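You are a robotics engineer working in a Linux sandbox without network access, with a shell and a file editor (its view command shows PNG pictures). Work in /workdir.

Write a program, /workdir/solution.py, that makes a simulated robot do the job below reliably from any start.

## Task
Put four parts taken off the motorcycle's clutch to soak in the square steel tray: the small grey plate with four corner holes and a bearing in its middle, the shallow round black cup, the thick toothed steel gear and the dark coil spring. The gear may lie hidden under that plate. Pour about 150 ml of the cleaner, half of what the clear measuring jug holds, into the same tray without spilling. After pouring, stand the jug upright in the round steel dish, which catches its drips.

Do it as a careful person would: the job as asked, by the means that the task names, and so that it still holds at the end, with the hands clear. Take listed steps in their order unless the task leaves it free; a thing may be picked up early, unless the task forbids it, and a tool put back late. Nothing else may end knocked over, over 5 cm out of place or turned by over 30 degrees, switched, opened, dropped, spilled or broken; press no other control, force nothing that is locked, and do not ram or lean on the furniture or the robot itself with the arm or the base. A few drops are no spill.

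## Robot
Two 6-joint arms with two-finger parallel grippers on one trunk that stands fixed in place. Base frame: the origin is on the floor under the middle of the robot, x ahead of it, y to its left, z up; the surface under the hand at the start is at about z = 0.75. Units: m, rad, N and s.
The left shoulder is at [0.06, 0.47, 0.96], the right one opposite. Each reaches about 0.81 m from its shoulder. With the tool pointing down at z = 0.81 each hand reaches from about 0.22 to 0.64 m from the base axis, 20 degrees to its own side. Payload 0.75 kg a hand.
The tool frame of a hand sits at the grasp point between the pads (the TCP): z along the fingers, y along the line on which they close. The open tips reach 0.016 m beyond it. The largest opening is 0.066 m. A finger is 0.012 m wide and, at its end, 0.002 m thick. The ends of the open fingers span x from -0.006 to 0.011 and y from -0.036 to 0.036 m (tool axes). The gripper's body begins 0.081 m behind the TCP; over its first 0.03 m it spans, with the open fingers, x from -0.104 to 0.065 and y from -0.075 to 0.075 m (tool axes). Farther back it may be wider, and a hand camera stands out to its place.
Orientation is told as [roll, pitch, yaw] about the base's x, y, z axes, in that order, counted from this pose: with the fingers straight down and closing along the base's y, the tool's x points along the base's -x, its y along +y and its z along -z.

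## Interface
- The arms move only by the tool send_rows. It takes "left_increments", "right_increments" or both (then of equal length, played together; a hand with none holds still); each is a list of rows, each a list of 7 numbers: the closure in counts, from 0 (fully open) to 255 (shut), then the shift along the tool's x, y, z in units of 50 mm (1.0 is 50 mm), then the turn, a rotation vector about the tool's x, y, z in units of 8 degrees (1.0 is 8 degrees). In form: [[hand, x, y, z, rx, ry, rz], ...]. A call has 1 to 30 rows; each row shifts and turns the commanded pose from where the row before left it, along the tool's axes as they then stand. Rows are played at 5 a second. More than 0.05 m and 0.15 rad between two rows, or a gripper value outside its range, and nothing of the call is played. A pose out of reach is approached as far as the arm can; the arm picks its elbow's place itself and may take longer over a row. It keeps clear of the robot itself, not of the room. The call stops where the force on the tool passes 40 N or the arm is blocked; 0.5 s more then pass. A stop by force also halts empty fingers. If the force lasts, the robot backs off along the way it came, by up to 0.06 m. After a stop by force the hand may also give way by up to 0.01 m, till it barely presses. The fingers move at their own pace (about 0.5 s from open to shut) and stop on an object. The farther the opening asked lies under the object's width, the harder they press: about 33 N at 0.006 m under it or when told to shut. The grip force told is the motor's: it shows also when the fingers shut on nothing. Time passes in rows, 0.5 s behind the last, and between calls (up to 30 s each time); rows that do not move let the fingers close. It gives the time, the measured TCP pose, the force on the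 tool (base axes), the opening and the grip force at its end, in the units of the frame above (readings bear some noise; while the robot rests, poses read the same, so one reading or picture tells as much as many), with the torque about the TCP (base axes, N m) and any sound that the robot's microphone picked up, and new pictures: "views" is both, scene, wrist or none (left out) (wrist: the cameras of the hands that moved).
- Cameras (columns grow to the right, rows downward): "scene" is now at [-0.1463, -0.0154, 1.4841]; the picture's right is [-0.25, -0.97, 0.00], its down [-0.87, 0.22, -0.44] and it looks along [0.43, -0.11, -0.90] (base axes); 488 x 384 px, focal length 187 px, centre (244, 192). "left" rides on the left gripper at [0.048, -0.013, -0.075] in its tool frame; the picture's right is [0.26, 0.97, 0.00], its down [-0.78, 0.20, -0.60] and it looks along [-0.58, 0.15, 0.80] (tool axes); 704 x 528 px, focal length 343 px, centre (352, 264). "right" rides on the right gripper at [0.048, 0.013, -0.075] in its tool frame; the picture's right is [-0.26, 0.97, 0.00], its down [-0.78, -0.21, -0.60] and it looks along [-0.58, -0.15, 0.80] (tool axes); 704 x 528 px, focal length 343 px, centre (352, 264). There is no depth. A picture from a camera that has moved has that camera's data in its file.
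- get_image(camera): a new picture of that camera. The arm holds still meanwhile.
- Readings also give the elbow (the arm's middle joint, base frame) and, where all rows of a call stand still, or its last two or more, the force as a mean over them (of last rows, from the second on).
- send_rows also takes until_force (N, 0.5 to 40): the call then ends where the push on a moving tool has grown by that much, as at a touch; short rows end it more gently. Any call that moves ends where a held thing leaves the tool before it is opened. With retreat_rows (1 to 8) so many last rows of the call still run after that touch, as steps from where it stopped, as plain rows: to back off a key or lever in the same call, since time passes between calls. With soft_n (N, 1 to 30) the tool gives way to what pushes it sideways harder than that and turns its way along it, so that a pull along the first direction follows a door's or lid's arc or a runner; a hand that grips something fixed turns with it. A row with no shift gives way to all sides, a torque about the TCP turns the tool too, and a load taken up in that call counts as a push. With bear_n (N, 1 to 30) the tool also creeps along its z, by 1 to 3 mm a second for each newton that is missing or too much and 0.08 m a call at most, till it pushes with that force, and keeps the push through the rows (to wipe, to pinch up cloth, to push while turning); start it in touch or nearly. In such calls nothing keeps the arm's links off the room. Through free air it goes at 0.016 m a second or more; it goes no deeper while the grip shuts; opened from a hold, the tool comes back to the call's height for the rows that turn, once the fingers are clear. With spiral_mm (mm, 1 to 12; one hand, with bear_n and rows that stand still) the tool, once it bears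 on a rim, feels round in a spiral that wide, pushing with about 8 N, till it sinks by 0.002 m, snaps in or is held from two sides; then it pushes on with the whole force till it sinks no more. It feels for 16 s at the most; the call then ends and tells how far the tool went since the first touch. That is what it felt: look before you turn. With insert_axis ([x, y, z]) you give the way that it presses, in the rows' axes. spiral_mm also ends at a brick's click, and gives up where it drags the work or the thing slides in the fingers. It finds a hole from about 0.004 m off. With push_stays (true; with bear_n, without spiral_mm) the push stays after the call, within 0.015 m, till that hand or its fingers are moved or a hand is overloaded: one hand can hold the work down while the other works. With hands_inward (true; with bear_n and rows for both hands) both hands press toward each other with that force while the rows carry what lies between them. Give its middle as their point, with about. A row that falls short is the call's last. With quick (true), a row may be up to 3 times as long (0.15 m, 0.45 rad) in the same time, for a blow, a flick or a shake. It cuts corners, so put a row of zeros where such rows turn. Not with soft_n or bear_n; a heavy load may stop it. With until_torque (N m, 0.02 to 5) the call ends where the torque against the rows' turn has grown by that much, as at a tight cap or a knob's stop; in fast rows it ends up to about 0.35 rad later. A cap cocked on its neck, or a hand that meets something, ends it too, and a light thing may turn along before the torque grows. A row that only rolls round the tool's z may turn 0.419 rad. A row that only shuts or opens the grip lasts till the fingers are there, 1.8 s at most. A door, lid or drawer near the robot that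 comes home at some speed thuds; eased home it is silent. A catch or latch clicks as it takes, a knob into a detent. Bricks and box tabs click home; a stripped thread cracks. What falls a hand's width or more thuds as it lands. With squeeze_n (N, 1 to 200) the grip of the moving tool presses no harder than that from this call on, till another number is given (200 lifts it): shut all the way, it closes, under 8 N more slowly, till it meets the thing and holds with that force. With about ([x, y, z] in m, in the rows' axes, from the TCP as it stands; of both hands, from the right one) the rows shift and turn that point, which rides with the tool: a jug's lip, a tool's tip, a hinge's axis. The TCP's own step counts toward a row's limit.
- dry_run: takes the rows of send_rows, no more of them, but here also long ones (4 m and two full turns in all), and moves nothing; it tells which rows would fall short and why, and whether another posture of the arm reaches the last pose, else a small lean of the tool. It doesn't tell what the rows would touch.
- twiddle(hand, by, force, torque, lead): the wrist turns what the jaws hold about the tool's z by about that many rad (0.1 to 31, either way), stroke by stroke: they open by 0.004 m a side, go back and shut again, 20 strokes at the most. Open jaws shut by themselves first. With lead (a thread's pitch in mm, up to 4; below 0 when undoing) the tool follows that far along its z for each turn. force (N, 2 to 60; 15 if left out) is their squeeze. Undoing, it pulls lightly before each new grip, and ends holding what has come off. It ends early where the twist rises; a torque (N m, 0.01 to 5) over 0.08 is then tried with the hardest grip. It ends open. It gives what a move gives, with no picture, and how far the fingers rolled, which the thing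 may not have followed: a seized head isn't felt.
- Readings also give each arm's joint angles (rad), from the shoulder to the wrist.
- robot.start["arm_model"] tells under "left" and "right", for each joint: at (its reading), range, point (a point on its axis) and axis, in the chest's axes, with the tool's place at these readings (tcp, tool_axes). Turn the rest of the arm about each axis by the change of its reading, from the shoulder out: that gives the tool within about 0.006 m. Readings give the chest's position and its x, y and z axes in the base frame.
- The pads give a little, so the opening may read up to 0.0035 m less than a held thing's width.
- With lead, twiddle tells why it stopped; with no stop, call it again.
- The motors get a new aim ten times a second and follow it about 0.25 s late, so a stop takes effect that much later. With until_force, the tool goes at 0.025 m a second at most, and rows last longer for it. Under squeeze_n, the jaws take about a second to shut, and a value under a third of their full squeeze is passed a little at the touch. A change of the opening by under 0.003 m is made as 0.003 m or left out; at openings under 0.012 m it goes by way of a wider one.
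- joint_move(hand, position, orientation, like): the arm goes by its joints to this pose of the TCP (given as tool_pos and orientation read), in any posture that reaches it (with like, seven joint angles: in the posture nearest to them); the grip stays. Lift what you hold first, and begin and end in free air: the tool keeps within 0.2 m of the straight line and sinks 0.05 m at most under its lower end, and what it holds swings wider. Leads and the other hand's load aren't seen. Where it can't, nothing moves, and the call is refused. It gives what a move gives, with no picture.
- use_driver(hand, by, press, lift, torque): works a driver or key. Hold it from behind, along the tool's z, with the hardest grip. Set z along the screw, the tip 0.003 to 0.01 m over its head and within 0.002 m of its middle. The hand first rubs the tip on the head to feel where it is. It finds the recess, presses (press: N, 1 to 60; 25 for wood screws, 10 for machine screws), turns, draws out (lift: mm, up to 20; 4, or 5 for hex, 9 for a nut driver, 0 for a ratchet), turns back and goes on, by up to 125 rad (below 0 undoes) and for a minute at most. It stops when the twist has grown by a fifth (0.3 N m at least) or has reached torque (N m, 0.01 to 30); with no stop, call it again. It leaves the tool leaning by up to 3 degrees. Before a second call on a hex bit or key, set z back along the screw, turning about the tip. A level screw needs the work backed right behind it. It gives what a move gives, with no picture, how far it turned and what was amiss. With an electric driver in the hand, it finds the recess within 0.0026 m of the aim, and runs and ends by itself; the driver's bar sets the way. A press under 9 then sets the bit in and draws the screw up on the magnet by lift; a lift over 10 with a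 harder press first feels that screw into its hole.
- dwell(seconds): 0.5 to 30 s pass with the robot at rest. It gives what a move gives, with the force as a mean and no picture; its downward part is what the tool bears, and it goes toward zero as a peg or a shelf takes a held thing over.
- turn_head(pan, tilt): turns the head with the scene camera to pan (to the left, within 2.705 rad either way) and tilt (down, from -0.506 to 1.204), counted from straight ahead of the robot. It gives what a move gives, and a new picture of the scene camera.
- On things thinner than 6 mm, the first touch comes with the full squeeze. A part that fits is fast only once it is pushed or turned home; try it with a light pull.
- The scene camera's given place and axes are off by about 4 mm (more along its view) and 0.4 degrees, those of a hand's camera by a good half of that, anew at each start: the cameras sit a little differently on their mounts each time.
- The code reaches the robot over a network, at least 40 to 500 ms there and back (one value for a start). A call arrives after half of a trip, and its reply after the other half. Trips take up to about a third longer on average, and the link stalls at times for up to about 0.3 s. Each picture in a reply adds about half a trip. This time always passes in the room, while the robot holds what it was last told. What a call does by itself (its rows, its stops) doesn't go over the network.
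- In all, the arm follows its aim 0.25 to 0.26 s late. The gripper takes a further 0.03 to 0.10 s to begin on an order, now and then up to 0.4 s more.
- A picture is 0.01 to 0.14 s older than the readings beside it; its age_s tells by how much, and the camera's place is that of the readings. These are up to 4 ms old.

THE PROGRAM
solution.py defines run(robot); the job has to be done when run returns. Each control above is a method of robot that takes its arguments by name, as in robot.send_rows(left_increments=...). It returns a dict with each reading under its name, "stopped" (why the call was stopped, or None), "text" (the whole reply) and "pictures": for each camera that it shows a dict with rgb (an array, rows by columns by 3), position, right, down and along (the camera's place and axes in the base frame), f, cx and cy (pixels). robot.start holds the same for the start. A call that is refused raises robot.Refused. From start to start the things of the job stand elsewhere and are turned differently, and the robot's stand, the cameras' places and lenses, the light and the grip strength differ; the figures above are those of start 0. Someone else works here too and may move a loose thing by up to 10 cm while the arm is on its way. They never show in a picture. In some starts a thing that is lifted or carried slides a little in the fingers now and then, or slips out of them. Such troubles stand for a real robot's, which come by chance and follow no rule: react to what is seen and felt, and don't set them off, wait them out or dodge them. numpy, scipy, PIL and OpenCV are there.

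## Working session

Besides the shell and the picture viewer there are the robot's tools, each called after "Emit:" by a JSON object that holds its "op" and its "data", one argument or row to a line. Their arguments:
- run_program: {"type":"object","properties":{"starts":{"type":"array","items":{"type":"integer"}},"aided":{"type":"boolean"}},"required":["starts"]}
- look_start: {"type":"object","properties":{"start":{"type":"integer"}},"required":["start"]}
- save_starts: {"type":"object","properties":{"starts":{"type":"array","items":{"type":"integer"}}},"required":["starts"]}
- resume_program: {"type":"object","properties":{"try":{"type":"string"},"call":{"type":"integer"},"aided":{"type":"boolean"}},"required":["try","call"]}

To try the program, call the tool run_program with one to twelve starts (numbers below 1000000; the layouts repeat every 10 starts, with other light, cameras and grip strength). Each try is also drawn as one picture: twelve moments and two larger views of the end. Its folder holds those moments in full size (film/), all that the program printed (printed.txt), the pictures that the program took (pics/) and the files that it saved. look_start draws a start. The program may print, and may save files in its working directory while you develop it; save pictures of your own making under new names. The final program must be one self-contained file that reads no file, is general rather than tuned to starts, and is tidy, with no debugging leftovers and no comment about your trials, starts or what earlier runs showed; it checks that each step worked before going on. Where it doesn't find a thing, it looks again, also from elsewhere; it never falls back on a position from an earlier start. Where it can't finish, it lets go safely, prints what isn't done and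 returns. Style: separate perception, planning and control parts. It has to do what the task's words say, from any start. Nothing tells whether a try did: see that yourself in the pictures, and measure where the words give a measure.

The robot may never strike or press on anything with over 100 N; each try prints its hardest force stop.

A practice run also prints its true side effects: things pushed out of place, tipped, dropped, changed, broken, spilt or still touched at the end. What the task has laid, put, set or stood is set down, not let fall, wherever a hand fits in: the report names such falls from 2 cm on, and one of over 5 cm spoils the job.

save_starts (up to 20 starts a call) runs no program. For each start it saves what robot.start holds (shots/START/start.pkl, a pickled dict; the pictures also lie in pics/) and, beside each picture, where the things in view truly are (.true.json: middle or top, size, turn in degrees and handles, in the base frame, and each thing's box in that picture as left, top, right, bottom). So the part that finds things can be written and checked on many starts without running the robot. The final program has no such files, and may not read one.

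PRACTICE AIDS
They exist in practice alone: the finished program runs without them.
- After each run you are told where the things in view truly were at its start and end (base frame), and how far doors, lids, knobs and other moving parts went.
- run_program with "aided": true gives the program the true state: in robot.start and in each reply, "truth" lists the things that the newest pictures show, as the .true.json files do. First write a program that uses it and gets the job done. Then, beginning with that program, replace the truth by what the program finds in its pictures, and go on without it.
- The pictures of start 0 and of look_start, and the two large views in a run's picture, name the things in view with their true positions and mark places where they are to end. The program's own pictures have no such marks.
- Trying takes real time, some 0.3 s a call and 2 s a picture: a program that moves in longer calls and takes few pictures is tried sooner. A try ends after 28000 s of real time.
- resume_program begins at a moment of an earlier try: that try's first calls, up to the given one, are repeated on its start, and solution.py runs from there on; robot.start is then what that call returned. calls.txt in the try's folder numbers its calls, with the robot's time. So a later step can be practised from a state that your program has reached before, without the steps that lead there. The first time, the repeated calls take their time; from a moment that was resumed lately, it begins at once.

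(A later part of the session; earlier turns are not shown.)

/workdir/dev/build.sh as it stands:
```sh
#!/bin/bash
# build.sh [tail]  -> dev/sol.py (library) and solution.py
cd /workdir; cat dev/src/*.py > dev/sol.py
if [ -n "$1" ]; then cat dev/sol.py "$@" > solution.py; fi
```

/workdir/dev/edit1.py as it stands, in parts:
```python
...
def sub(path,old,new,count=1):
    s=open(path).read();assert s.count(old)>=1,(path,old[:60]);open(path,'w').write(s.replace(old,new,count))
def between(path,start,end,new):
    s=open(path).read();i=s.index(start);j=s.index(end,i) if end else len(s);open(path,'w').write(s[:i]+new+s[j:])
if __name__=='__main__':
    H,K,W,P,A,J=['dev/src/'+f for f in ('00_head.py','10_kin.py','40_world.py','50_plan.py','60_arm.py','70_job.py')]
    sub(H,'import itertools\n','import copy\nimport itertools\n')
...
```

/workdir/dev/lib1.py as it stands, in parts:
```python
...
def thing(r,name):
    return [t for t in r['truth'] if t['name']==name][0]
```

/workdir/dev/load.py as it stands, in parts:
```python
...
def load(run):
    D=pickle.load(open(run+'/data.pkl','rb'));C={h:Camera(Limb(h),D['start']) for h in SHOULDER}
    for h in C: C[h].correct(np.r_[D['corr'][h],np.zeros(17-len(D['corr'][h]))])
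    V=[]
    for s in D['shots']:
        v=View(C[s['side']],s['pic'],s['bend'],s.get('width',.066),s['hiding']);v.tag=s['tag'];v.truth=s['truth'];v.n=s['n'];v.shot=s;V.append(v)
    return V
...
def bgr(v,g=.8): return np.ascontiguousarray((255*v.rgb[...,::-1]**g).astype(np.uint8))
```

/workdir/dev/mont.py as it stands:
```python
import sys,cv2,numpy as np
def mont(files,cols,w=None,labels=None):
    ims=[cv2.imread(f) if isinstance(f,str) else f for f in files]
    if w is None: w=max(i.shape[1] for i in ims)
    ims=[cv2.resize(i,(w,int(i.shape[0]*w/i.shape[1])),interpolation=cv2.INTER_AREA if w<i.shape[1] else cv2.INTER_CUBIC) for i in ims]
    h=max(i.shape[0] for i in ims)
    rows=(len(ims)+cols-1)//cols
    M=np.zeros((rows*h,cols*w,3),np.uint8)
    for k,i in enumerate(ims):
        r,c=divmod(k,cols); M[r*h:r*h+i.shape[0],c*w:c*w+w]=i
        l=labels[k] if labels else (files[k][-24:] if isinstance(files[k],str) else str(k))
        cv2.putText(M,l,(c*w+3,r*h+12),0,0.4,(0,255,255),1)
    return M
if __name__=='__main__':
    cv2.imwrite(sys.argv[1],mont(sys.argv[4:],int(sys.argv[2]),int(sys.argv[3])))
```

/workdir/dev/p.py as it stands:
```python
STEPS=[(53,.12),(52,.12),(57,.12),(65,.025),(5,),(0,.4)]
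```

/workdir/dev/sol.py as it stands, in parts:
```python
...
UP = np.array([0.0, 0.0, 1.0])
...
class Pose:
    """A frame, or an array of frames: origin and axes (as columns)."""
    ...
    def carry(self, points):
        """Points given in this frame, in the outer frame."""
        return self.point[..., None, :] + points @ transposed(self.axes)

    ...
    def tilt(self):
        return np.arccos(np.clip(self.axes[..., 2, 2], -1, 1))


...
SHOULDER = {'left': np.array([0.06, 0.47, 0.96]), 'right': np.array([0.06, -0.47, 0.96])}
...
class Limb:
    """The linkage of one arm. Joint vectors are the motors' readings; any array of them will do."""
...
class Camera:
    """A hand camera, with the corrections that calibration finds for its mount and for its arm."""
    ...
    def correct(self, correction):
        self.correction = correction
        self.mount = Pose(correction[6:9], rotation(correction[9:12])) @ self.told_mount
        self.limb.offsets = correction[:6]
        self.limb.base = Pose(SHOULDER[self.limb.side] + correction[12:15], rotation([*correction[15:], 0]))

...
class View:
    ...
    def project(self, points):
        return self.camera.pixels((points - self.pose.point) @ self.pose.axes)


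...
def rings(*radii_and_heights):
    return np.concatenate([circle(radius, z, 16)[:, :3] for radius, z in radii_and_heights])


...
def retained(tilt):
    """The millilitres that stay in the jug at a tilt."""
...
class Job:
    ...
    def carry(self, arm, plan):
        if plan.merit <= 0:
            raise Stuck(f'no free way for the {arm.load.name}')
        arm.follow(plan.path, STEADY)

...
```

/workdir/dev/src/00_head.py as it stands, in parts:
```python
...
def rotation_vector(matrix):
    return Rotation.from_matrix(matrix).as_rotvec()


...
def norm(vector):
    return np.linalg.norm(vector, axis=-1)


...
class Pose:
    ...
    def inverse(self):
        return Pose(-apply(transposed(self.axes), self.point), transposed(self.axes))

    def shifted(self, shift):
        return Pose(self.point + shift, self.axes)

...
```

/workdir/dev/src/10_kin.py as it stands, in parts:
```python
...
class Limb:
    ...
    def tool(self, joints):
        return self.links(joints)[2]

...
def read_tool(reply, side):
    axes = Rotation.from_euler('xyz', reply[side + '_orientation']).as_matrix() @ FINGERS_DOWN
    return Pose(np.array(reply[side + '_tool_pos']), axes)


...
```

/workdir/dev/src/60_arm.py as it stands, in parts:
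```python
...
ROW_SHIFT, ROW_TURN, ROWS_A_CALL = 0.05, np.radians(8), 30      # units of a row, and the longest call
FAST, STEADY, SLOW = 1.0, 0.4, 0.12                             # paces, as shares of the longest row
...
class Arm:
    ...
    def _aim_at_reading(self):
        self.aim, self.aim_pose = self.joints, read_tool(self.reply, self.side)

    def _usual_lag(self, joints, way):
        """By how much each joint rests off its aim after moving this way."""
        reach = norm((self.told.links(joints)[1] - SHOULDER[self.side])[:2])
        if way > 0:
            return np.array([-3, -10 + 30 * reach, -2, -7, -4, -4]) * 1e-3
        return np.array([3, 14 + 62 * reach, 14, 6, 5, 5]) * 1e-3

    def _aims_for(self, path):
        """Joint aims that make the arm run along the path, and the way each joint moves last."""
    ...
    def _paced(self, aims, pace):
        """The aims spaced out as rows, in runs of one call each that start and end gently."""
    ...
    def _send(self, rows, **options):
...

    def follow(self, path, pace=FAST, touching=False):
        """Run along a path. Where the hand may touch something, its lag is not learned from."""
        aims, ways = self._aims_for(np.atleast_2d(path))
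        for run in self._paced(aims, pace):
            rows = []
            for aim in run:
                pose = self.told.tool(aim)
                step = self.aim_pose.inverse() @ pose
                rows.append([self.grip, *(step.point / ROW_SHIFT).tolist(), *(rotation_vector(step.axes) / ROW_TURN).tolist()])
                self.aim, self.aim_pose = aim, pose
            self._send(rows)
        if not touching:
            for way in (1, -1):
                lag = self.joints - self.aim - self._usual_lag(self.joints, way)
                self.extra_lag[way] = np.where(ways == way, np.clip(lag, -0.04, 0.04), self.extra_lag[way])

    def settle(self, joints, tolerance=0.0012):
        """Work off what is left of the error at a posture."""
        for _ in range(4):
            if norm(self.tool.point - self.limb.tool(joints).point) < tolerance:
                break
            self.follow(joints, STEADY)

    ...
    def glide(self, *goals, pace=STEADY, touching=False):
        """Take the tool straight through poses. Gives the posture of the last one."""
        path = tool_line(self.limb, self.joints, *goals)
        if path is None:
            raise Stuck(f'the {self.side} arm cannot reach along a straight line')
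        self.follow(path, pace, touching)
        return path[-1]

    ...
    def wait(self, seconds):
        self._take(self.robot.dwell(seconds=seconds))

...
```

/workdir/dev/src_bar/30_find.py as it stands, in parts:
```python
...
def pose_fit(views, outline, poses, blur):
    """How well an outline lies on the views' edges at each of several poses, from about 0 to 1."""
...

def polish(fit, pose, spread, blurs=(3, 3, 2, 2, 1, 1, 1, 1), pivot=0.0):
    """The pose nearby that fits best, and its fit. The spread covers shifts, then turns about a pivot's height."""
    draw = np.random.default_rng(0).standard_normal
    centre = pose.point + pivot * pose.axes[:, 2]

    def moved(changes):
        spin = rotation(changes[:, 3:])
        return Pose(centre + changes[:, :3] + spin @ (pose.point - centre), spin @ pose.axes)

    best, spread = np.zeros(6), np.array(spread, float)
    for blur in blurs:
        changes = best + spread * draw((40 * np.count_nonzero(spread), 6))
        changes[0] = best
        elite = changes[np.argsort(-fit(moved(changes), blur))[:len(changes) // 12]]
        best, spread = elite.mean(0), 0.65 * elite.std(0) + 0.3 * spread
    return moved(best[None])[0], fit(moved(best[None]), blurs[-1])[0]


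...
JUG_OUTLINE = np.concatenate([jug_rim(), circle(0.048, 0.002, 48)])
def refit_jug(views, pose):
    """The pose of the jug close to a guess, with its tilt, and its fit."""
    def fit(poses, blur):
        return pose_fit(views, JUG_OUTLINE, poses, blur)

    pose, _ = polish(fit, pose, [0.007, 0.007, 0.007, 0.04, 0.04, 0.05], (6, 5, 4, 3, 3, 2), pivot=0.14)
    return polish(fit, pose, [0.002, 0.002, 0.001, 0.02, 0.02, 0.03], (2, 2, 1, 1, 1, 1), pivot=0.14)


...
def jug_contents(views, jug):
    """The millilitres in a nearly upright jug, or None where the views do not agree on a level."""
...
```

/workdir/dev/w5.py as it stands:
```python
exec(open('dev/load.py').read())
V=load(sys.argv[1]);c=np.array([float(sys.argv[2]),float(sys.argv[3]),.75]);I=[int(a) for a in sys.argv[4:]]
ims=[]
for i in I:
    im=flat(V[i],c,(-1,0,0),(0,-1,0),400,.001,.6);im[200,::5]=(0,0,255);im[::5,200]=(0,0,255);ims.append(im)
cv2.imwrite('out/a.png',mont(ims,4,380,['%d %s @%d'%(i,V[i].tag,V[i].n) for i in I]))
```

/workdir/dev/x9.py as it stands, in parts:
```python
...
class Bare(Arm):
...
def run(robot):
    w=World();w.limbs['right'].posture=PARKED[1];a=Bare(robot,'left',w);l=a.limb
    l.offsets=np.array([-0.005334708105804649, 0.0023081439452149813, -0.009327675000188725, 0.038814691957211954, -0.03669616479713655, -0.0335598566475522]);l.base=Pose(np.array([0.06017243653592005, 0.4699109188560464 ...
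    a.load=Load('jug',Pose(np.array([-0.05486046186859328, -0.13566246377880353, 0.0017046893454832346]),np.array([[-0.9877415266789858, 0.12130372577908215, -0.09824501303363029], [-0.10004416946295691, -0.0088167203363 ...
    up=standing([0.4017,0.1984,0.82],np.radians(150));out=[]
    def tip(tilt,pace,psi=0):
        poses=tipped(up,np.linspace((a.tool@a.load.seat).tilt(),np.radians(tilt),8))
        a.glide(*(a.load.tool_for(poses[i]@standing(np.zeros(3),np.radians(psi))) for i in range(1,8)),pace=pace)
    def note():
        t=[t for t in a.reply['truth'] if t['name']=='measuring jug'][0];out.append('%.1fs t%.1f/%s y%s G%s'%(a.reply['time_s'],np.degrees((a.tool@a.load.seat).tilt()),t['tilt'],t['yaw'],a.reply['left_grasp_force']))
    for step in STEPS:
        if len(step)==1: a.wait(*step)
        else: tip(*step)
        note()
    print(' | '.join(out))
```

Emit:
{"op": "resume_program", "data": {
  "try": "022_start32",
  "call": 300,
  "aided": true
}}

```text
start 32: the program ran to its end; ended at 712 s after 7 calls; force stops 0; side effects: spilled 17 ml or g; oil jug is still touched; something was spilt; picture: runs/024_start32/film.png
truly, at the start (base frame, m): clutch lifter plate middle [0.582, 0.066, 0.774], turned -112.0 degrees; steel soaking tray middle [0.312, 0.25, 0.77], turned -4.0 degrees; oil spinner cup middle [0.535, 0.044, 0.76], turned -90.0 degrees; primary drive gear middle [0.589, 0.079, 0.76], turned -90.0 degrees; used clutch spring middle [0.522, 0.2, 0.759], turned -90.0 degrees; measuring jug middle [0.288, -0.021, 0.822], turned 101.0 degrees; steel bolt dish middle [0.513, -0.224, 0.766], turned 91.0 degrees; blue plastic scraper middle [0.324, -0.244, 0.761], turned 85.0 degrees; wire brush middle [0.215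, -0.27, 0.77], turned 88.0 degrees; black side panel middle [0.603, 0.051, 0.762], turned -90.0 degrees; socket extension bar middle [0.594, 0.252, 0.763], turned -90.0 degrees; small nut middle [0.554, 0.393, 0.752], turned -80.0 degrees; clutch flange bolt middle [0.617, 0.034, 0.757], turned 75.0 degrees; low round stool middle [0.516, 0.553, 0.833], turned -90.0 degrees; clutch flange bolt middle [0.633, 0.045, 0.757], turned 64.0 degrees; clutch flange bolt middle [0.636, 0.057, 0.757], turned 61.0 degrees
truly, at the end (base frame, m): clutch lifter plate middle [0.283, 0.219, 0.76], turned 146.0 degrees; steel soaking tray middle [0.312, 0.25, 0.77], turned -4.0 degrees; oil spinner cup middle [0.354, 0.269, 0.761], turned -75.0 degrees; primary drive gear middle [0.273, 0.28, 0.761], turned -65.0 degrees; measuring jug middle [0.402, 0.194, 0.889], turned -30.0 degrees; steel bolt dish middle [0.513, -0.224, 0.766], turned 91.0 degrees; socket extension bar middle [0.594, 0.252, 0.763], turned -90.0 degrees; steel socket middle [0.631, 0.122, 0.764], turned -163.0 degrees; black side panel middle [0.603, 0.051, 0.762], turned -90.0 degrees; worn friction plate middle [0.739, 0.109, 0.757], turned -56.0 degrees; steel clutch plate middle [0.756, 0.114, 0.771], turned 46.0 degrees; steel clutch plate middle [0.751, 0.11, 0.76], turned -39.0 degrees; blue plastic scraper middle [0.324, -0.244, 0.761], turned 85.0 degrees; wire brush middle [0.215, -0.27, 0.77], turned 88.0 degrees; new friction plate middle [0.465, -0.498, 0.76], turned -57.0 degrees; new friction plate middle [0.465, -0.497, 0.757], turned -68.0 degrees
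680.4s t55.3/55 y-32.0 G22.0 | 683.5s t54.4/54 y-32.0 G22.0 | 686.5s t56.7/56 y-30.0 G22.4 | 699.3s t64.8/64 y-31.0 G22.1 | 705.0s t64.9/64 y-31.0 G22.0 | 711.6s t1.4/2 y-30.0 G22.0
```

```bash
cd /workdir && echo "STEPS=[(0,.4)]" > dev/p.py; dev/build.sh dev/x9.py dev/p.py; timeout 200 python3 dev/w5.py runs/022_start32 .47 .17 80 82 83 84 85 86 87 88
```

```text
(no output)
```

Emit:
{"op": "resume_program", "data": {
  "try": "022_start32",
  "call": 300,
  "aided": true
}}

```text
start 32: the program ran to its end; ended at 683 s after 1 calls; force stops 0; side effects: spilled 17 ml or g; oil jug is still touched; something was spilt; picture: runs/025_start32/film.png
truly, at the start (base frame, m): clutch lifter plate middle [0.582, 0.066, 0.774], turned -112.0 degrees; steel soaking tray middle [0.312, 0.25, 0.77], turned -4.0 degrees; oil spinner cup middle [0.535, 0.044, 0.76], turned -90.0 degrees; primary drive gear middle [0.589, 0.079, 0.76], turned -90.0 degrees; used clutch spring middle [0.522, 0.2, 0.759], turned -90.0 degrees; measuring jug middle [0.288, -0.021, 0.822], turned 101.0 degrees; steel bolt dish middle [0.513, -0.224, 0.766], turned 91.0 degrees; blue plastic scraper middle [0.324, -0.244, 0.761], turned 85.0 degrees; wire brush middle [0.215, -0.27, 0.77], turned 88.0 degrees; black side panel middle [0.603, 0.051, 0.762], turned -90.0 degrees; socket extension bar middle [0.594, 0.252, 0.763], turned -90.0 degrees; small nut middle [0.554, 0.393, 0.752], turned -80.0 degrees; clutch flange bolt middle [0.617, 0.034, 0.757], turned 75.0 degrees; low round stool middle [0.516, 0.553, 0.833], turned -90.0 degrees; clutch flange bolt middle [0.633, 0.045, 0.757], turned 64.0 degrees; clutch flange bolt middle [0.636, 0.057, 0.757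], turned 61.0 degrees
truly, at the end (base frame, m): clutch lifter plate middle [0.283, 0.219, 0.76], turned 146.0 degrees; steel soaking tray middle [0.312, 0.25, 0.77], turned -4.0 degrees; oil spinner cup middle [0.354, 0.269, 0.761], turned -75.0 degrees; primary drive gear middle [0.273, 0.28, 0.761], turned -65.0 degrees; measuring jug middle [0.406, 0.194, 0.901], turned -30.0 degrees; steel bolt dish middle [0.513, -0.224, 0.766], turned 91.0 degrees; socket extension bar middle [0.594, 0.252, 0.763], turned -90.0 degrees; steel socket middle [0.631, 0.122, 0.764], turned -163.0 degrees; black side panel middle [0.603, 0.051, 0.762], turned -90.0 degrees; short steel bar middle [0.656, 0.206, 0.755], turned -90.0 degrees; worn friction plate middle [0.739, 0.109, 0.757], turned -56.0 degrees; blue plastic scraper middle [0.324, -0.244, 0.761], turned 85.0 degrees; steel clutch plate middle [0.756, 0.114, 0.771], turned 46.0 degrees; steel clutch plate middle [0.751, 0.11, 0.76], turned -39.0 degrees; wire brush middle [0.215, -0.27, 0.77], turned 88.0 degrees; new friction plate middle [0.465, -0.498, 0.76], turned -57.0 degrees
683.0s t3.7/4 y-30.0 G22.0
```

View /workdir/out/a.png

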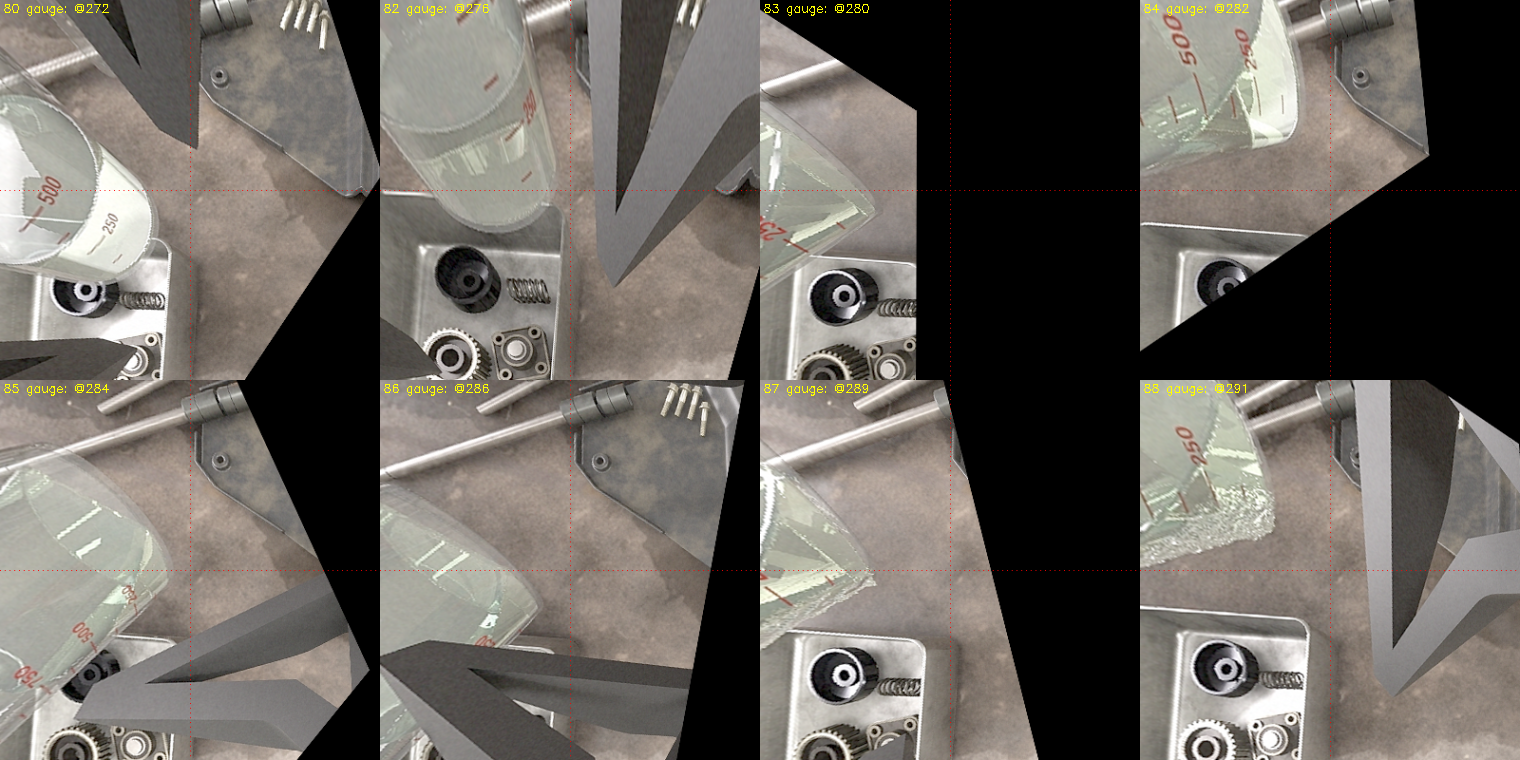

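```bash
cd /workdir && cat > dev/w6.py <<'EOF'
exec(open('dev/load.py').read())
V=load(sys.argv[1]);I=[int(a) for a in sys.argv[2:]];ims=[]
for i in I:
    v=V[i];j=Pose(*v.shot['things']['jug']);p=v.project(j.carry(rings((.06,0),(.075,.145))));c=p.mean(0);r=max(np.abs(p-c).max()+10,60)
    M=np.array([[250/r,0,250-c[0]*250/r],[0,250/r,250-c[1]*250/r]]);im=cv2.warpAffine(bgr(v),M,(500,500),flags=cv2.INTER_CUBIC)
    u=v.project(np.array([j.point,j.point+.05*UP]));a=np.degrees(np.arctan2(*(u[1]-u[0])*[1,-1]));ims.append(cv2.warpAffine(im,cv2.getRotationMatrix2D((250,250),a,1),(500,500)))
cv2.imwrite('out/a.png',mont(ims,4,400,['%d %s @%d'%(i,V[i].tag,V[i].n) for i in I]))
EOF
timeout 200 python3 dev/w6.py runs/022_start32 83 85 86 87 88 89 90 91 105 108 127 130;  sed -n 276,292p runs/022_start32/calls.txt | tr '\n' ';'
```

```text
276 621.6 s get_image;277 626.5 s send_rows;278 632.1 s send_rows;279 636.9 s send_rows;280 637.0 s get_image;281 639.9 s send_rows;282 640.0 s get_image;283 645.0 s send_rows;284 645.2 s get_image;285 648.4 s send_rows;286 648.6 s get_image;287 653.1 s send_rows;288 657.5 s send_rows;289 657.6 s get_image;290 661.6 s send_rows;291 661.7 s get_image;292 664.8 s send_rows;
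```

View /workdir/out/a.png

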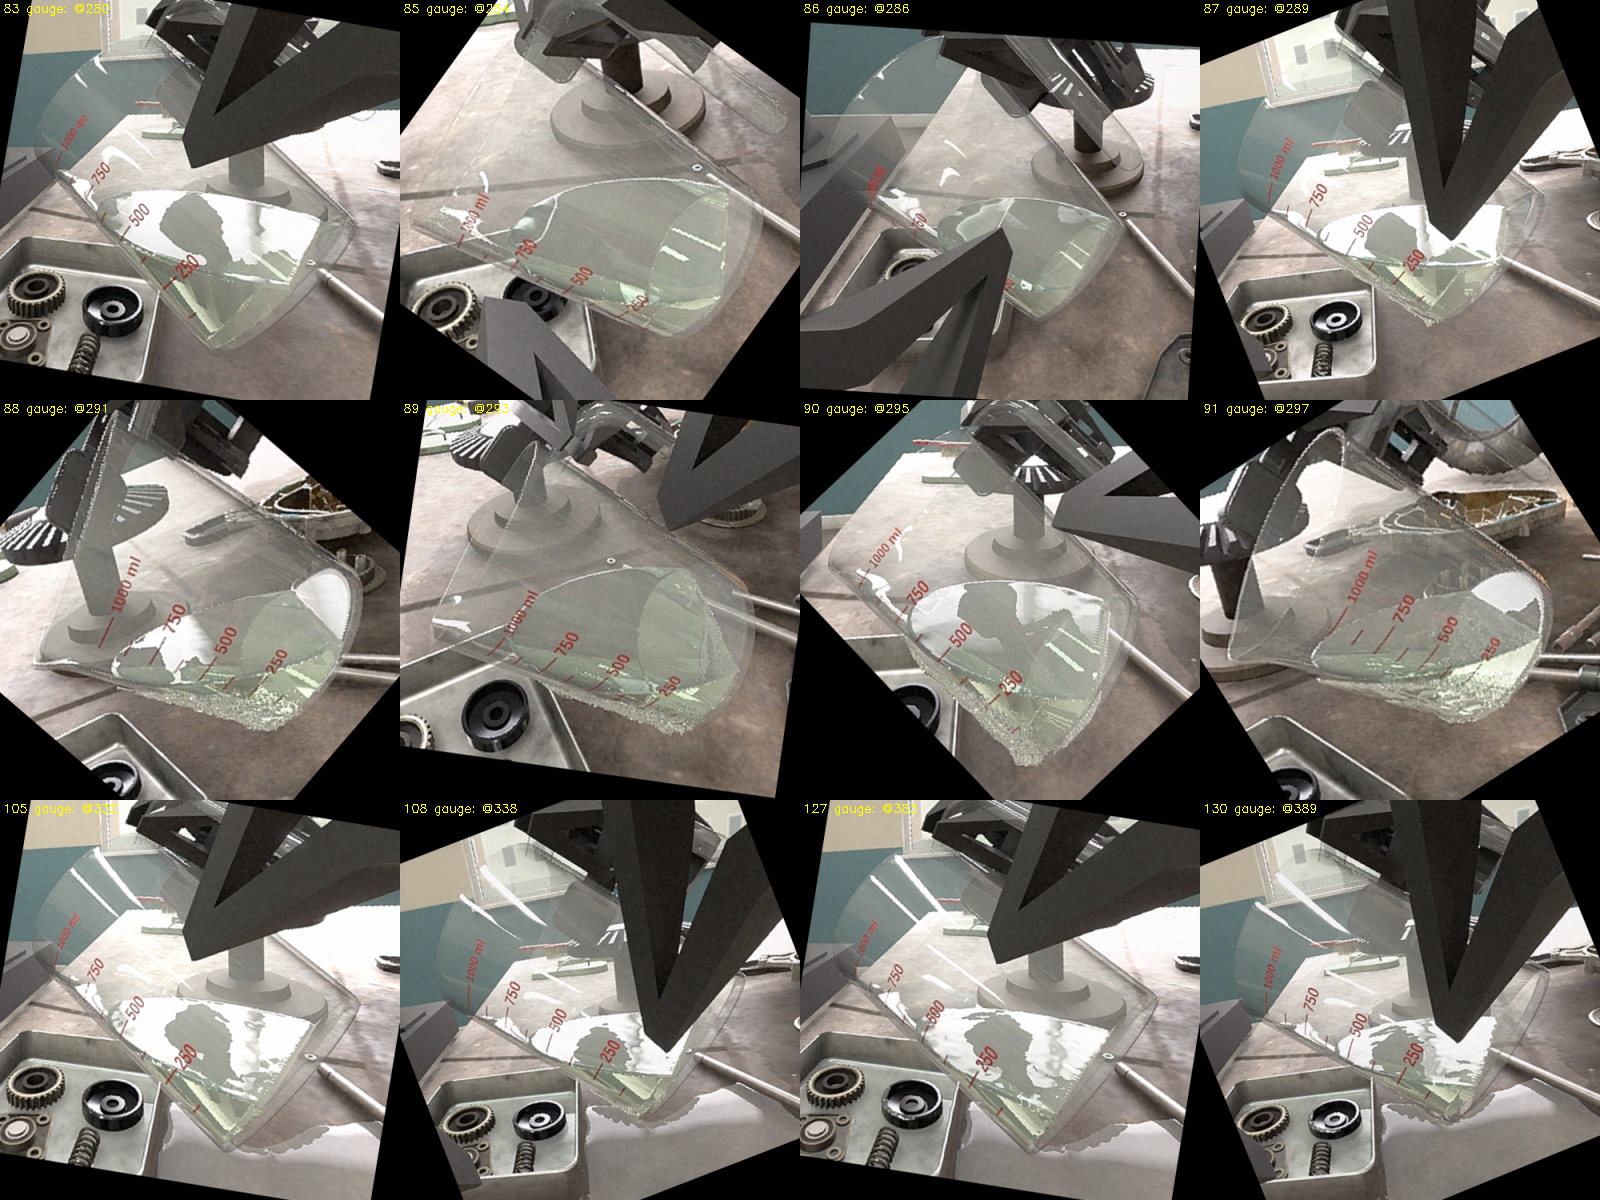

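```bash
cd /workdir && cat > dev/edit4.py <<'EOF'
import sys;sys.path.insert(0,'dev')
from edit1 import sub,between
H,K,W,P,A,J=['dev/src/'+f for f in ('00_head.py','10_kin.py','40_world.py','50_plan.py','60_arm.py','70_job.py')]
sub(A,"        self.aim, self.aim_pose = self.joints, read_tool(self.reply, self.side)\n","        self.aim, self.aim_pose = self.joints, read_tool(self.reply, self.side)\n        self.straining = np.zeros(6)    # the way in which each joint's aim pulls against its friction\n")
between(A,"    def follow(self, path","    def settle(",'''    def _play(self, aims):
        rows = []
        for aim in aims:
            pose = self.told.tool(aim)
            step = self.aim_pose.inverse() @ pose
            rows.append([self.grip, *(step.point / ROW_SHIFT).tolist(), *(rotation_vector(step.axes) / ROW_TURN).tolist()])
            self.aim, self.aim_pose = aim, pose
        self._send(rows)

    def follow(self, path, pace=FAST, touching=False):
        """Run along a path. Where the hand may touch something, its lag is not learned from."""
        aims, ways = self._aims_for(np.atleast_2d(path))
        for run in self._paced(aims, pace):
            self._play(run)
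        self.straining = np.where(ways, ways, self.straining)
        if not touching:
            for way in (1, -1):
                lag = self.joints - self.aim - self._usual_lag(self.joints, way)
                self.extra_lag[way] = np.where(ways == way, np.clip(lag, -0.04, 0.04), self.extra_lag[way])

    def rest(self):
        """Ease the aims to the middle of the joints' friction, so that the arm does not creep while it holds still."""
        if self.straining.any():
            slack = (self._usual_lag(self.joints, -1) - self._usual_lag(self.joints, 1)) / 2
            aim, self.straining = self.aim - self.straining * slack, np.zeros(6)
            self._play(np.linspace(self.aim, aim, 3)[1:])

''')
EOF
python3 dev/edit4.py; python3 - <<'EOF'
s=open('/workdir/dev/x9.py').read()
i=s.index("    for step in STEPS:")
s=s[:i]+'''    def drift(tag):
        q=a.joints;p=(a.tool@a.load.seat).point;r=[]
        for k in range(2):
            a.wait(15);r.append(str((((a.tool@a.load.seat).point-p)*1e3).round(1)))
        out.append(tag+' '+' '.join(r)+' q'+str(((a.joints-q)*1e3).round(1)))
    def rest():
        p=a.tool.point;w=a.straining.copy();a.rest();out.append('rest %s moved %s'%(w.astype(int),((a.tool.point-p)*1e3).round(1)))
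    tip(30,.4);tip(50,.4);drift('tilt')
    tip(30,.4);tip(50,.4);rest();drift('tilt')
    tip(0,.4);drift('up')
    tip(30,.4);tip(0,.4);rest();drift('up')
    a.glide(a.tool.shifted(.03*UP));drift('lifted')
    a.glide(a.tool.shifted(-.03*UP));a.glide(a.tool.shifted(.03*UP));rest();drift('lifted')
    a.glide(a.tool.shifted(np.array([-.06,-.06,-.02])));rest();drift('side')
    print('\\n'.join(out))
'''
open('/workdir/dev/x10.py','w').write(s)
EOF
dev/build.sh dev/x10.py
```

```text
(no output)
```

Emit:
{"op": "resume_program", "data": {
  "try": "022_start32",
  "call": 300,
  "aided": true
}}

```text
start 32: the program ran to its end; ended at 933 s after 29 calls; force stops 0; side effects: spilled 18 ml or g; oil jug is still touched; something was spilt; picture: runs/026_start32/film.png
truly, at the start (base frame, m): clutch lifter plate middle [0.582, 0.066, 0.774], turned -112.0 degrees; steel soaking tray middle [0.312, 0.25, 0.77], turned -4.0 degrees; oil spinner cup middle [0.535, 0.044, 0.76], turned -90.0 degrees; primary drive gear middle [0.589, 0.079, 0.76], turned -90.0 degrees; used clutch spring middle [0.522, 0.2, 0.759], turned -90.0 degrees; measuring jug middle [0.288, -0.021, 0.822], turned 101.0 degrees; steel bolt dish middle [0.513, -0.224, 0.766], turned 91.0 degrees; blue plastic scraper middle [0.324, -0.244, 0.761], turned 85.0 degrees; wire brush middle [0.215, -0.27, 0.77], turned 88.0 degrees; black side panel middle [0.603, 0.051, 0.762], turned -90.0 degrees; socket extension bar middle [0.594, 0.252, 0.763], turned -90.0 degrees; small nut middle [0.554, 0.393, 0.752], turned -80.0 degrees; clutch flange bolt middle [0.617, 0.034, 0.757], turned 75.0 degrees; low round stool middle [0.516, 0.553, 0.833], turned -90.0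 degrees; clutch flange bolt middle [0.633, 0.045, 0.757], turned 64.0 degrees; clutch flange bolt middle [0.636, 0.057, 0.757], turned 61.0 degrees
truly, at the end (base frame, m): clutch lifter plate middle [0.283, 0.219, 0.76], turned 146.0 degrees; steel soaking tray middle [0.312, 0.25, 0.77], turned -4.0 degrees; oil spinner cup middle [0.354, 0.269, 0.761], turned -75.0 degrees; primary drive gear middle [0.273, 0.28, 0.761], turned -65.0 degrees; measuring jug middle [0.348, 0.14, 0.91], turned -29.0 degrees; steel bolt dish middle [0.513, -0.224, 0.766], turned 91.0 degrees; black side panel middle [0.603, 0.051, 0.762], turned -90.0 degrees; socket extension bar middle [0.594, 0.252, 0.763], turned -90.0 degrees; blue plastic scraper middle [0.324, -0.244, 0.761], turned 85.0 degrees; wire brush middle [0.215, -0.27, 0.77], turned 88.0 degrees; new friction plate middle [0.465, -0.498, 0.76], turned -57.0 degrees; new friction plate middle [0.465, -0.497, 0.757], turned -68.0 degrees; new friction plate middle [0.465, -0.496, 0.754], turned -79.0 degrees; new friction plate middle [0.465, -0.495, 0.751], turned -90.0 degrees; worn friction plate middle [0.739, 0.109, 0.757], turned -56.0 degrees; oily grey rag middle [0.24, -0.55, 0.758], its own corners [[0.301, -0.473, 0.751], [0.335, -0.562, 0.751], [0.211, -0.656, 0.751], [0.151, -0.539, 0.749]], 72% lying open
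tilt [0.2 1.  3.2] [0.3 1.1 5.5] q[ -1.8 -12.4   1.2  -3.    3.5   0.4]
rest [-1 -1  1 -1 -1 -1] moved [-0.1  0.1 -0.1]
tilt [ 0.9 -0.6  2.4] [ 0.9 -1.   3.5] q[ 1.  -3.4 -5.8  1.4  2.9  1.6]
up [-1.7  0.1 -1.4] [-2.6 -0.2 -2.7] q[1.9 7.8 1.8 2.2 2.5 2. ]
rest [1 1 1 1 1 1] moved [-0.3  0.3 -0.7]
up [ 1.1 -0.2  0.5] [ 1.3 -0.   0.8] q[ 0.3 -2.7 -2.8 -3.2 -2.3 -0.1]
lifted [ 2.3 -0.4  4.9] [ 2.9 -0.5  8. ] q[ -1.  -14.2  -8.5   2.7   4.2   2.7]
rest [ 0 -1 -1  1  1  1] moved [-0.   0.2  0.3]
lifted [0.1 0.5 0.4] [1.2 0.4 1.7] q[-1.7 -5.3  0.5 -1.1 -2.5 -0. ]
rest [ 1 -1  1  1 -1 -1] moved [-0.2 -0.   0. ]
side [ 1.1 -0.6  1. ] [ 1.1 -0.7  2.1] q[ 1.3 -6.  -1.8 -2.  -2.2 -0.8]
```

```bash
cd /workdir && for r in 31 32 35 36; do echo "== $r"; grep -A12 "^>.*pour_portion" runs/022_start$r/log.txt | awk '/pour_portion/{f=1} f&&/true tilt/{print "dry true",$3,"model",$NF; f=0}' | tr '\n' ';'; echo; grep -E "tipped|^>.*pour_portion" runs/022_start$r/log.txt | sed -E 's/.*tipped.* (t[0-9.]+) true ([0-9]+).*/[\1 \2]/; s/.*portion.* ([0-9.]+)$/cmd \1/' | tr '\n' ' '; echo; done; cat > dev/w7.py <<'EOF'
exec(open('dev/load.py').read())
print([(t,round(retained(np.radians(t)))) for t in range(58,71)])
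for r in (31,32,35,36):
    D=pickle.load(open('runs/022_start%d/data.pkl'%r,'rb'));last=None;o=[]
    L={}
    for h in SHOULDER:
        C=Camera(Limb(h),D['start']);C.correct(np.r_[D['corr'][h],np.zeros(17-len(D['corr'][h]))]);L[h]=C.limb
    for s in D['shots']:
        if s['tag'].startswith('gauge'):
            h='left' if s['side']=='right' else 'right';j=Pose(*s['things']['jug']);seat=L[h].tool(s['postures'][h]).inverse()@j
            t=s['truth']['measuring jug'];c,hd=np.array(t['centre']),np.array(t['handles'][0])
            lo,hi=t['foot_top_z']
            key=(round(j.tilt(),1),)
            z=seat.axes[:,2];txt='%d:%.1f/%.1f'%(np.degrees(j.tilt()),np.degrees(np.arcsin(z[0])),np.degrees(np.arcsin(z[2])))
            if txt!=last: o.append(txt)
            last=txt
    print(r,' '.join(o))
EOF
timeout 100 python3 dev/w7.py
```

```text
== 31
dry true 49 model t50.3;dry true 55 model t55.4;dry true 58 model t58.4;dry true 58 model t58.3;
cmd 1.119 [t63.5 63] cmd 1.168 [t66.7 66] cmd 1.172 [t66.8 65] cmd 1.173 [t66.9 67] 
== 32
dry true 52 model t51.6;dry true 57 model t56.6;dry true 59 model t59.6;
cmd 1.132 [t65.1 65] cmd 1.181 [t67.7 67] cmd 1.188 [t68.3 67] 
== 35
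dry true 51 model t50.7;dry true 58 model t57.4;dry true 60 model t59.0;dry true 59 model t58.3;
cmd 1.132 [t64.7 65] cmd 1.168 [t66.4 66] cmd 1.169 [t66.8 66] cmd 1.181 [t67.4 68] 
== 36
dry true 50 model t50.1;dry true 56 model t55.8;
cmd 1.134 [t64.5 64] cmd 1.182 [t67.7 67] 
[(58, 323), (59, 302), (60, 281), (61, 260), (62, 240), (63, 221), (64, 202), (65, 184), (66, 167), (67, 150), (68, 134), (69, 119), (70, 104)]
31 7:-0.0/-0.0 0:-2.9/-0.4 3:-5.7/0.9 3:-5.3/0.9 50:-6.0/1.9 0:-5.6/2.0 0:-5.5/1.6 55:-5.3/1.4 0:-5.6/2.0 1:-4.9/1.6 58:-5.0/1.7 0:-5.6/2.0 2:-3.1/0.8 58:-3.0/0.9 0:-2.9/1.8 0:-2.8/1.3 0:-3.0/1.2
32 7:-0.0/-0.0 0:-5.6/-2.2 2:-6.3/-0.2 51:-5.7/-0.3 0:-5.6/1.2 1:-4.7/1.6 56:-4.6/1.2 1:-5.6/1.2 1:-4.8/1.5 59:-5.2/1.3 0:-5.6/1.2 1:-4.2/1.8 1:-4.4/1.6 7:-0.0/-0.0 0:-2.9/-1.0
35 7:-0.0/0.0 1:-1.7/-0.7 1:-2.3/-0.3 1:-1.7/-0.3 1:-2.0/-0.7 50:-2.1/-1.2 0:-1.3/-0.1 0:-1.6/-0.0 57:-1.3/0.3 0:-1.3/-0.1 1:-0.5/0.6 1:-0.6/0.6 59:-0.1/0.4 0:-1.3/-0.1 1:-0.2/0.8 58:-0.2/1.0 0:1.0/2.9 1:0.8/1.1 1:0.8/0.9 1:1.2/0.6 7:0.0/-0.0 0:1.2/-8.3
36 0:0.0/-0.0 0:-2.7/1.2 1:-3.8/0.6 50:-3.5/1.4 0:-3.4/1.6 0:-3.3/0.7 55:-3.3/1.2 0:-3.4/1.6 0:-3.1/0.9 1:-3.3/0.8
```

```bash
cd /workdir && cat dev/src/20_view.py
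```

```text
# ======================================================================================
# Perception: pictures and the calibration of the arms
# ======================================================================================

class Camera:
    """A hand camera, with the corrections that calibration finds for its mount and for its arm."""

    # How far off things may be: joint readings; shift and turn of the mount; shift and tilt of the base.
    DOUBT = np.r_[np.radians([0.8, 0.4, 0.4, 2.5, 2.5, 2.5]), [0.0025] * 3, np.radians([0.25] * 3),
                  0.01, 0.003, 0.0007, np.radians([0.35] * 2)]

    def __init__(self, limb, start):
        picture = start['pictures'][limb.side]
        self.limb = limb
        self.focal = picture['f']
        self.centre = np.array([picture['cx'], picture['cy']]) - 0.5
        self.height, self.width = picture['rgb'].shape[:2]
        self.told_mount = read_tool(start, limb.side).inverse() @ self.told_pose(picture)
        self.free = self.free_of_fingers(FULL_OPENING)
        self.correct(np.zeros(len(self.DOUBT)))

    @staticmethod
    def told_pose(picture):
        axes = np.array([picture['right'], picture['down'], picture['along']]).T
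        return Pose(np.array(picture['position']), Rotation.from_matrix(axes).as_matrix())

    def correct(self, correction):
        self.correction = correction
        self.mount = Pose(correction[6:9], rotation(correction[9:12])) @ self.told_mount
        self.limb.offsets = correction[:6]
        self.limb.base = Pose(SHOULDER[self.limb.side] + correction[12:15], rotation([*correction[15:], 0]))

    def pose(self, joints):
        return self.limb.tool(joints) @ self.mount

    def pixels(self, local):
        """Pixels of points in the camera's frame; points behind it land far outside."""
        depth = local[..., 2:]
        return np.where(depth > 0.005, local[..., :2] / np.maximum(depth, 0.005) * self.focal + self.centre, -1e4)

    def rays(self, pixels):
        flat = (pixels - self.centre) / self.focal
        return np.concatenate([flat, np.ones_like(flat[..., :1])], -1)

    def free_of_fingers(self, opening):
        free = np.ones((self.height, self.width), np.uint8)
        for finger in finger_points(opening):
            local = self.told_mount.inverse().carry(finger)
            outline = cv2.convexHull(self.pixels(local[local[:, 2] > 0.006]).astype(np.int32))
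            cv2.fillConvexPoly(free, outline, 0)
        return cv2.erode(free, np.ones((25, 25), np.uint8)).astype(np.float32)


def sample(image, pixels):
    """Bilinear values of an image at any array of pixels; zero outside."""
    flat = pixels.reshape(-1, 2).astype(np.float32)
    padded = np.pad(flat, ((0, -len(flat) % 1024), (0, 0))).reshape(-1, 1024, 2)
    values = cv2.remap(image, padded, None, cv2.INTER_LINEAR)
    return values.reshape(-1, *image.shape[2:])[:len(flat)].reshape(pixels.shape[:-1] + image.shape[2:])


class View:
    """One picture of a hand camera, with what hides parts of it masked out."""

    def __init__(self, camera, picture, bend, opening, hiding):
        self.camera = camera
        self.rgb = picture['rgb'].astype(np.float32) / 255
        self.grey = np.sqrt(self.rgb.mean(-1) + 0.002)
        self.joints = Limb(camera.limb.side).solve(camera.told_pose(picture) @ camera.told_mount.inverse(), bend)
        self.free = camera.free_of_fingers(opening)
        self.free[:3] = self.free[-3:] = self.free[:, :3] = self.free[:, -3:] = 0
        self.cache = {}
        self.locate()
        self._mask_spheres(*hiding)

    def locate(self):
        """Take the camera's pose from the calibration as it now stands."""
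        self.pose = self.camera.pose(self.joints)

    def _mask_spheres(self, centres, radii):
        local = self.pose.inverse().carry(centres)
        for pixel, depth, radius in zip(self.camera.pixels(local), local[:, 2], radii):
            if depth > 0.04:
                size = int((radius + 0.005) * self.camera.focal / depth)
                cv2.circle(self.free, (int(pixel[0]), int(pixel[1])), size, 0, -1)

    def project(self, points):
        return self.camera.pixels((points - self.pose.point) @ self.pose.axes)


class Grid:
    """A level raster over part of the work area, on which pictures are laid out as seen from above."""

    def __init__(self, area, step):
        self.step = step
        self.x, self.y = np.arange(area[0], area[1], step), np.arange(area[2], area[3], step)
        self.shape = len(self.x), len(self.y)

    def points(self, z):
        return np.stack(np.broadcast_arrays(self.x[:, None], self.y, z), -1)

    def lay_out(self, view, image, z):
        """The image on the plane at height z, and for each cell a weight that falls with distance."""
        points = self.points(z)
        pixels = view.project(points).astype(np.float32)
        eye = view.pose.point
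        sharpness = np.clip(0.3 ** 2 * np.abs(eye[2] - z) / norm(points - eye) ** 3, 0, 1.5)
        weight = (cv2.remap(view.free, pixels, None, cv2.INTER_LINEAR) > 0.99) * sharpness
        return cv2.remap(image, pixels, None, cv2.INTER_LINEAR), weight.astype(np.float32)


def floor_features(view):
    """Marks on the floor: their places on a common raster, their pixels and their descriptors."""
    grid = Grid((0.15, 0.95, -0.65, 0.65), 0.001)
    image, weight = grid.lay_out(view, view.grey, FLOOR)
    usable = cv2.erode((weight > 0.12).astype(np.uint8), np.ones((9, 9), np.uint8))
    marks, descriptors = cv2.SIFT_create(2500, contrastThreshold=0.008).detectAndCompute(
        np.clip(image * 255, 0, 255).astype(np.uint8), usable)
    cells = np.array([mark.pt for mark in marks]).reshape(-1, 2)
    places = np.c_[grid.x[0] + cells[:, 1] * grid.step, grid.y[0] + cells[:, 0] * grid.step, np.full(len(cells), FLOOR)]
    return cells, view.project(places), descriptors


def match_floor(first, second, slack):
    """Pixel pairs of the floor marks that two views share, no more than so many cells apart."""
    (cells_a, pixels_a, descriptors_a), (cells_b, pixels_b, descriptors_b) = first, second
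    if min(len(cells_a), len(cells_b)) < 20:
        return None
    near = cKDTree(cells_a).sparse_distance_matrix(cKDTree(cells_b), slack, output_type='ndarray')
    allowed = np.zeros((len(cells_a), len(cells_b)), np.uint8)
    allowed[near['i'], near['j']] = 1
    found = cv2.BFMatcher().knnMatch(descriptors_a, descriptors_b, 2, mask=allowed)
    pairs = np.array([(two[0].queryIdx, two[0].trainIdx) for two in found
                      if len(two) == 2 and two[0].distance < min(0.75 * two[1].distance, 250)])
    if len(pairs) < 12:
        return None
    agree = cv2.findHomography(cells_a[pairs[:, 0]], cells_b[pairs[:, 1]], cv2.RANSAC, 1.5)[1]
    if agree is None or agree.sum() < 12:
        return None
    pairs = pairs[agree.ravel() > 0][::1 + int(agree.sum()) // 100]
    return pixels_a[pairs[:, 0]], pixels_b[pairs[:, 1]]


def calibrate(cameras, views, slack):
    """Correct both arms so that all views agree on the floor's marks. Tells for each view how many agree."""
    features = [floor_features(view) for view in views]
    ends, rays = [], []
    for i, j in itertools.combinations(range(len(views)), 2):
        pair = match_floor(features[i], features[j], slack / 0.001)
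        if pair is not None:
            ends += [(i, j)] * len(pair[0])
            rays.append(np.stack([views[i].camera.rays(pair[0]), views[j].camera.rays(pair[1])], 1))
    if not ends:
        return np.zeros(len(views))
    ends, rays = np.array(ends), np.concatenate(rays)

    def misfit(scaled):
        for camera, share in zip(cameras, scaled.reshape(len(cameras), -1)):
            camera.correct(share * Camera.DOUBT)
        for view in views:
            view.locate()
        eyes = np.array([view.pose.point for view in views])[ends]
        sight = apply(np.array([view.pose.axes for view in views])[ends], rays)
        depth = (FLOOR - eyes[..., 2]) / np.minimum(sight[..., 2], -0.05)
        marks = eyes + sight * depth[..., None]
        return (marks[:, 0] - marks[:, 1])[:, :2] / depth.mean(1, keepdims=True) * cameras[0].focal

    scaled = np.concatenate([camera.correction / Camera.DOUBT for camera in cameras])
    for tolerance in np.maximum(500 * slack * 0.55 ** np.arange(12), 0.7):
        error = misfit(scaled)
        slopes = np.stack([(misfit(scaled + step) - error).ravel() / 1e-3 for step in np.eye(len(scaled)) * 1e-3], 1)
        weighted = slopes.T * np.repeat(0.3 / (1 + (norm(error) / tolerance) ** 2) ** 2, 2)
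        scaled = scaled - np.linalg.solve(weighted @ slopes + np.eye(len(scaled)), weighted @ error.ravel() + scaled)
    return np.bincount(ends[norm(misfit(scaled)) < 1].ravel(), minlength=len(views))
```

```bash
cd /workdir && cat > dev/edit5.py <<'EOF'
import sys;sys.path.insert(0,'dev')
from edit1 import sub,between
H,K,V,F,W,P,A,J=['dev/src/'+f for f in ('00_head.py','10_kin.py','20_view.py','30_find.py','40_world.py','50_plan.py','60_arm.py','70_job.py')]
sub(F,'''blurs=(3, 3, 2, 2, 1, 1, 1, 1), pivot=0.0):
    """The pose nearby that fits best, and its fit. The spread covers shifts, then turns about a pivot's height."""''','''blurs=(3, 3, 2, 2, 1, 1, 1, 1), pivot=(0, 0, 0)):
    """The pose nearby that fits best, and its fit. The spread covers shifts, then turns about a point of the thing."""''')
sub(F,"centre = pose.point + pivot * pose.axes[:, 2]","centre = pose.point + pose.axes @ pivot")
sub(F,"(6, 5, 4, 3, 3, 2), pivot=0.14)","(6, 5, 4, 3, 3, 2), pivot=(0, 0, 0.14))")
sub(F,"(2, 2, 1, 1, 1, 1), pivot=0.14)","(2, 2, 1, 1, 1, 1), pivot=(0, 0, 0.14))")
EOF
python3 dev/edit5.py; dev/build.sh; cat > dev/w8.py <<'EOF'
exec(open('dev/load.py').read())
HT=(-.074,0,.132)
def varA(views,pose): return refit_jug(views,pose)
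def mk(s1,prior,outline=JUG_OUTLINE,n=1):
    def f(views,pose):
        grip=pose.carry(np.array([HT]))[0]
        def fit(poses,blur): return pose_fit(views,outline,poses,blur)-prior*(norm(poses.carry(np.array([HT]))[...,0,:]-grip)/.01)**2
        p,_=polish(fit,pose,s1,(6,5,4,3,3,2),pivot=HT)
        p,_=polish(fit,p,[0.002,0.002,0.001,0.02,0.02,0.03],(2,2,1,1,1,1),pivot=(0,0,.14))
        return p,pose_fit(views,JUG_OUTLINE,p[None],1)[0]
    return f
VAR={'A':varA,'B':mk([.004,.004,.003,.07,.07,.08],0),'C':mk([.004,.004,.003,.07,.07,.08],.005)}
for r in sys.argv[1:]:
    V=[v for v in load('runs/'+r) if v.tag.startswith('gauge')]
    for k in range(0,len(V),3):
        vs=V[k:k+3];p0=Pose(*vs[0].shot['things']['jug'])
        if p0.tilt()>.3: continue
        o=[]
        for n,f in VAR.items():
            p,ft=f(vs,p0);c=jug_contents(vs,p);o.append('%s f%.2f z%.1f %s'%(n,ft,1e3*(p.point[2]-vs[1].truth['measuring jug']['centre'][2]+.0725),'%.0f'%c if c else '-'))
        print(r[-2:],vs[0].n,' | '.join(o))
EOF
(timeout 500 python3 dev/w8.py 022_start32 022_start36 > out/w3a.txt 2>&1 &  timeout 500 python3 dev/w8.py 022_start35 > out/w3b.txt 2>&1; wait); cat out/w3a.txt out/w3b.txt
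```

```text
(no output)
```

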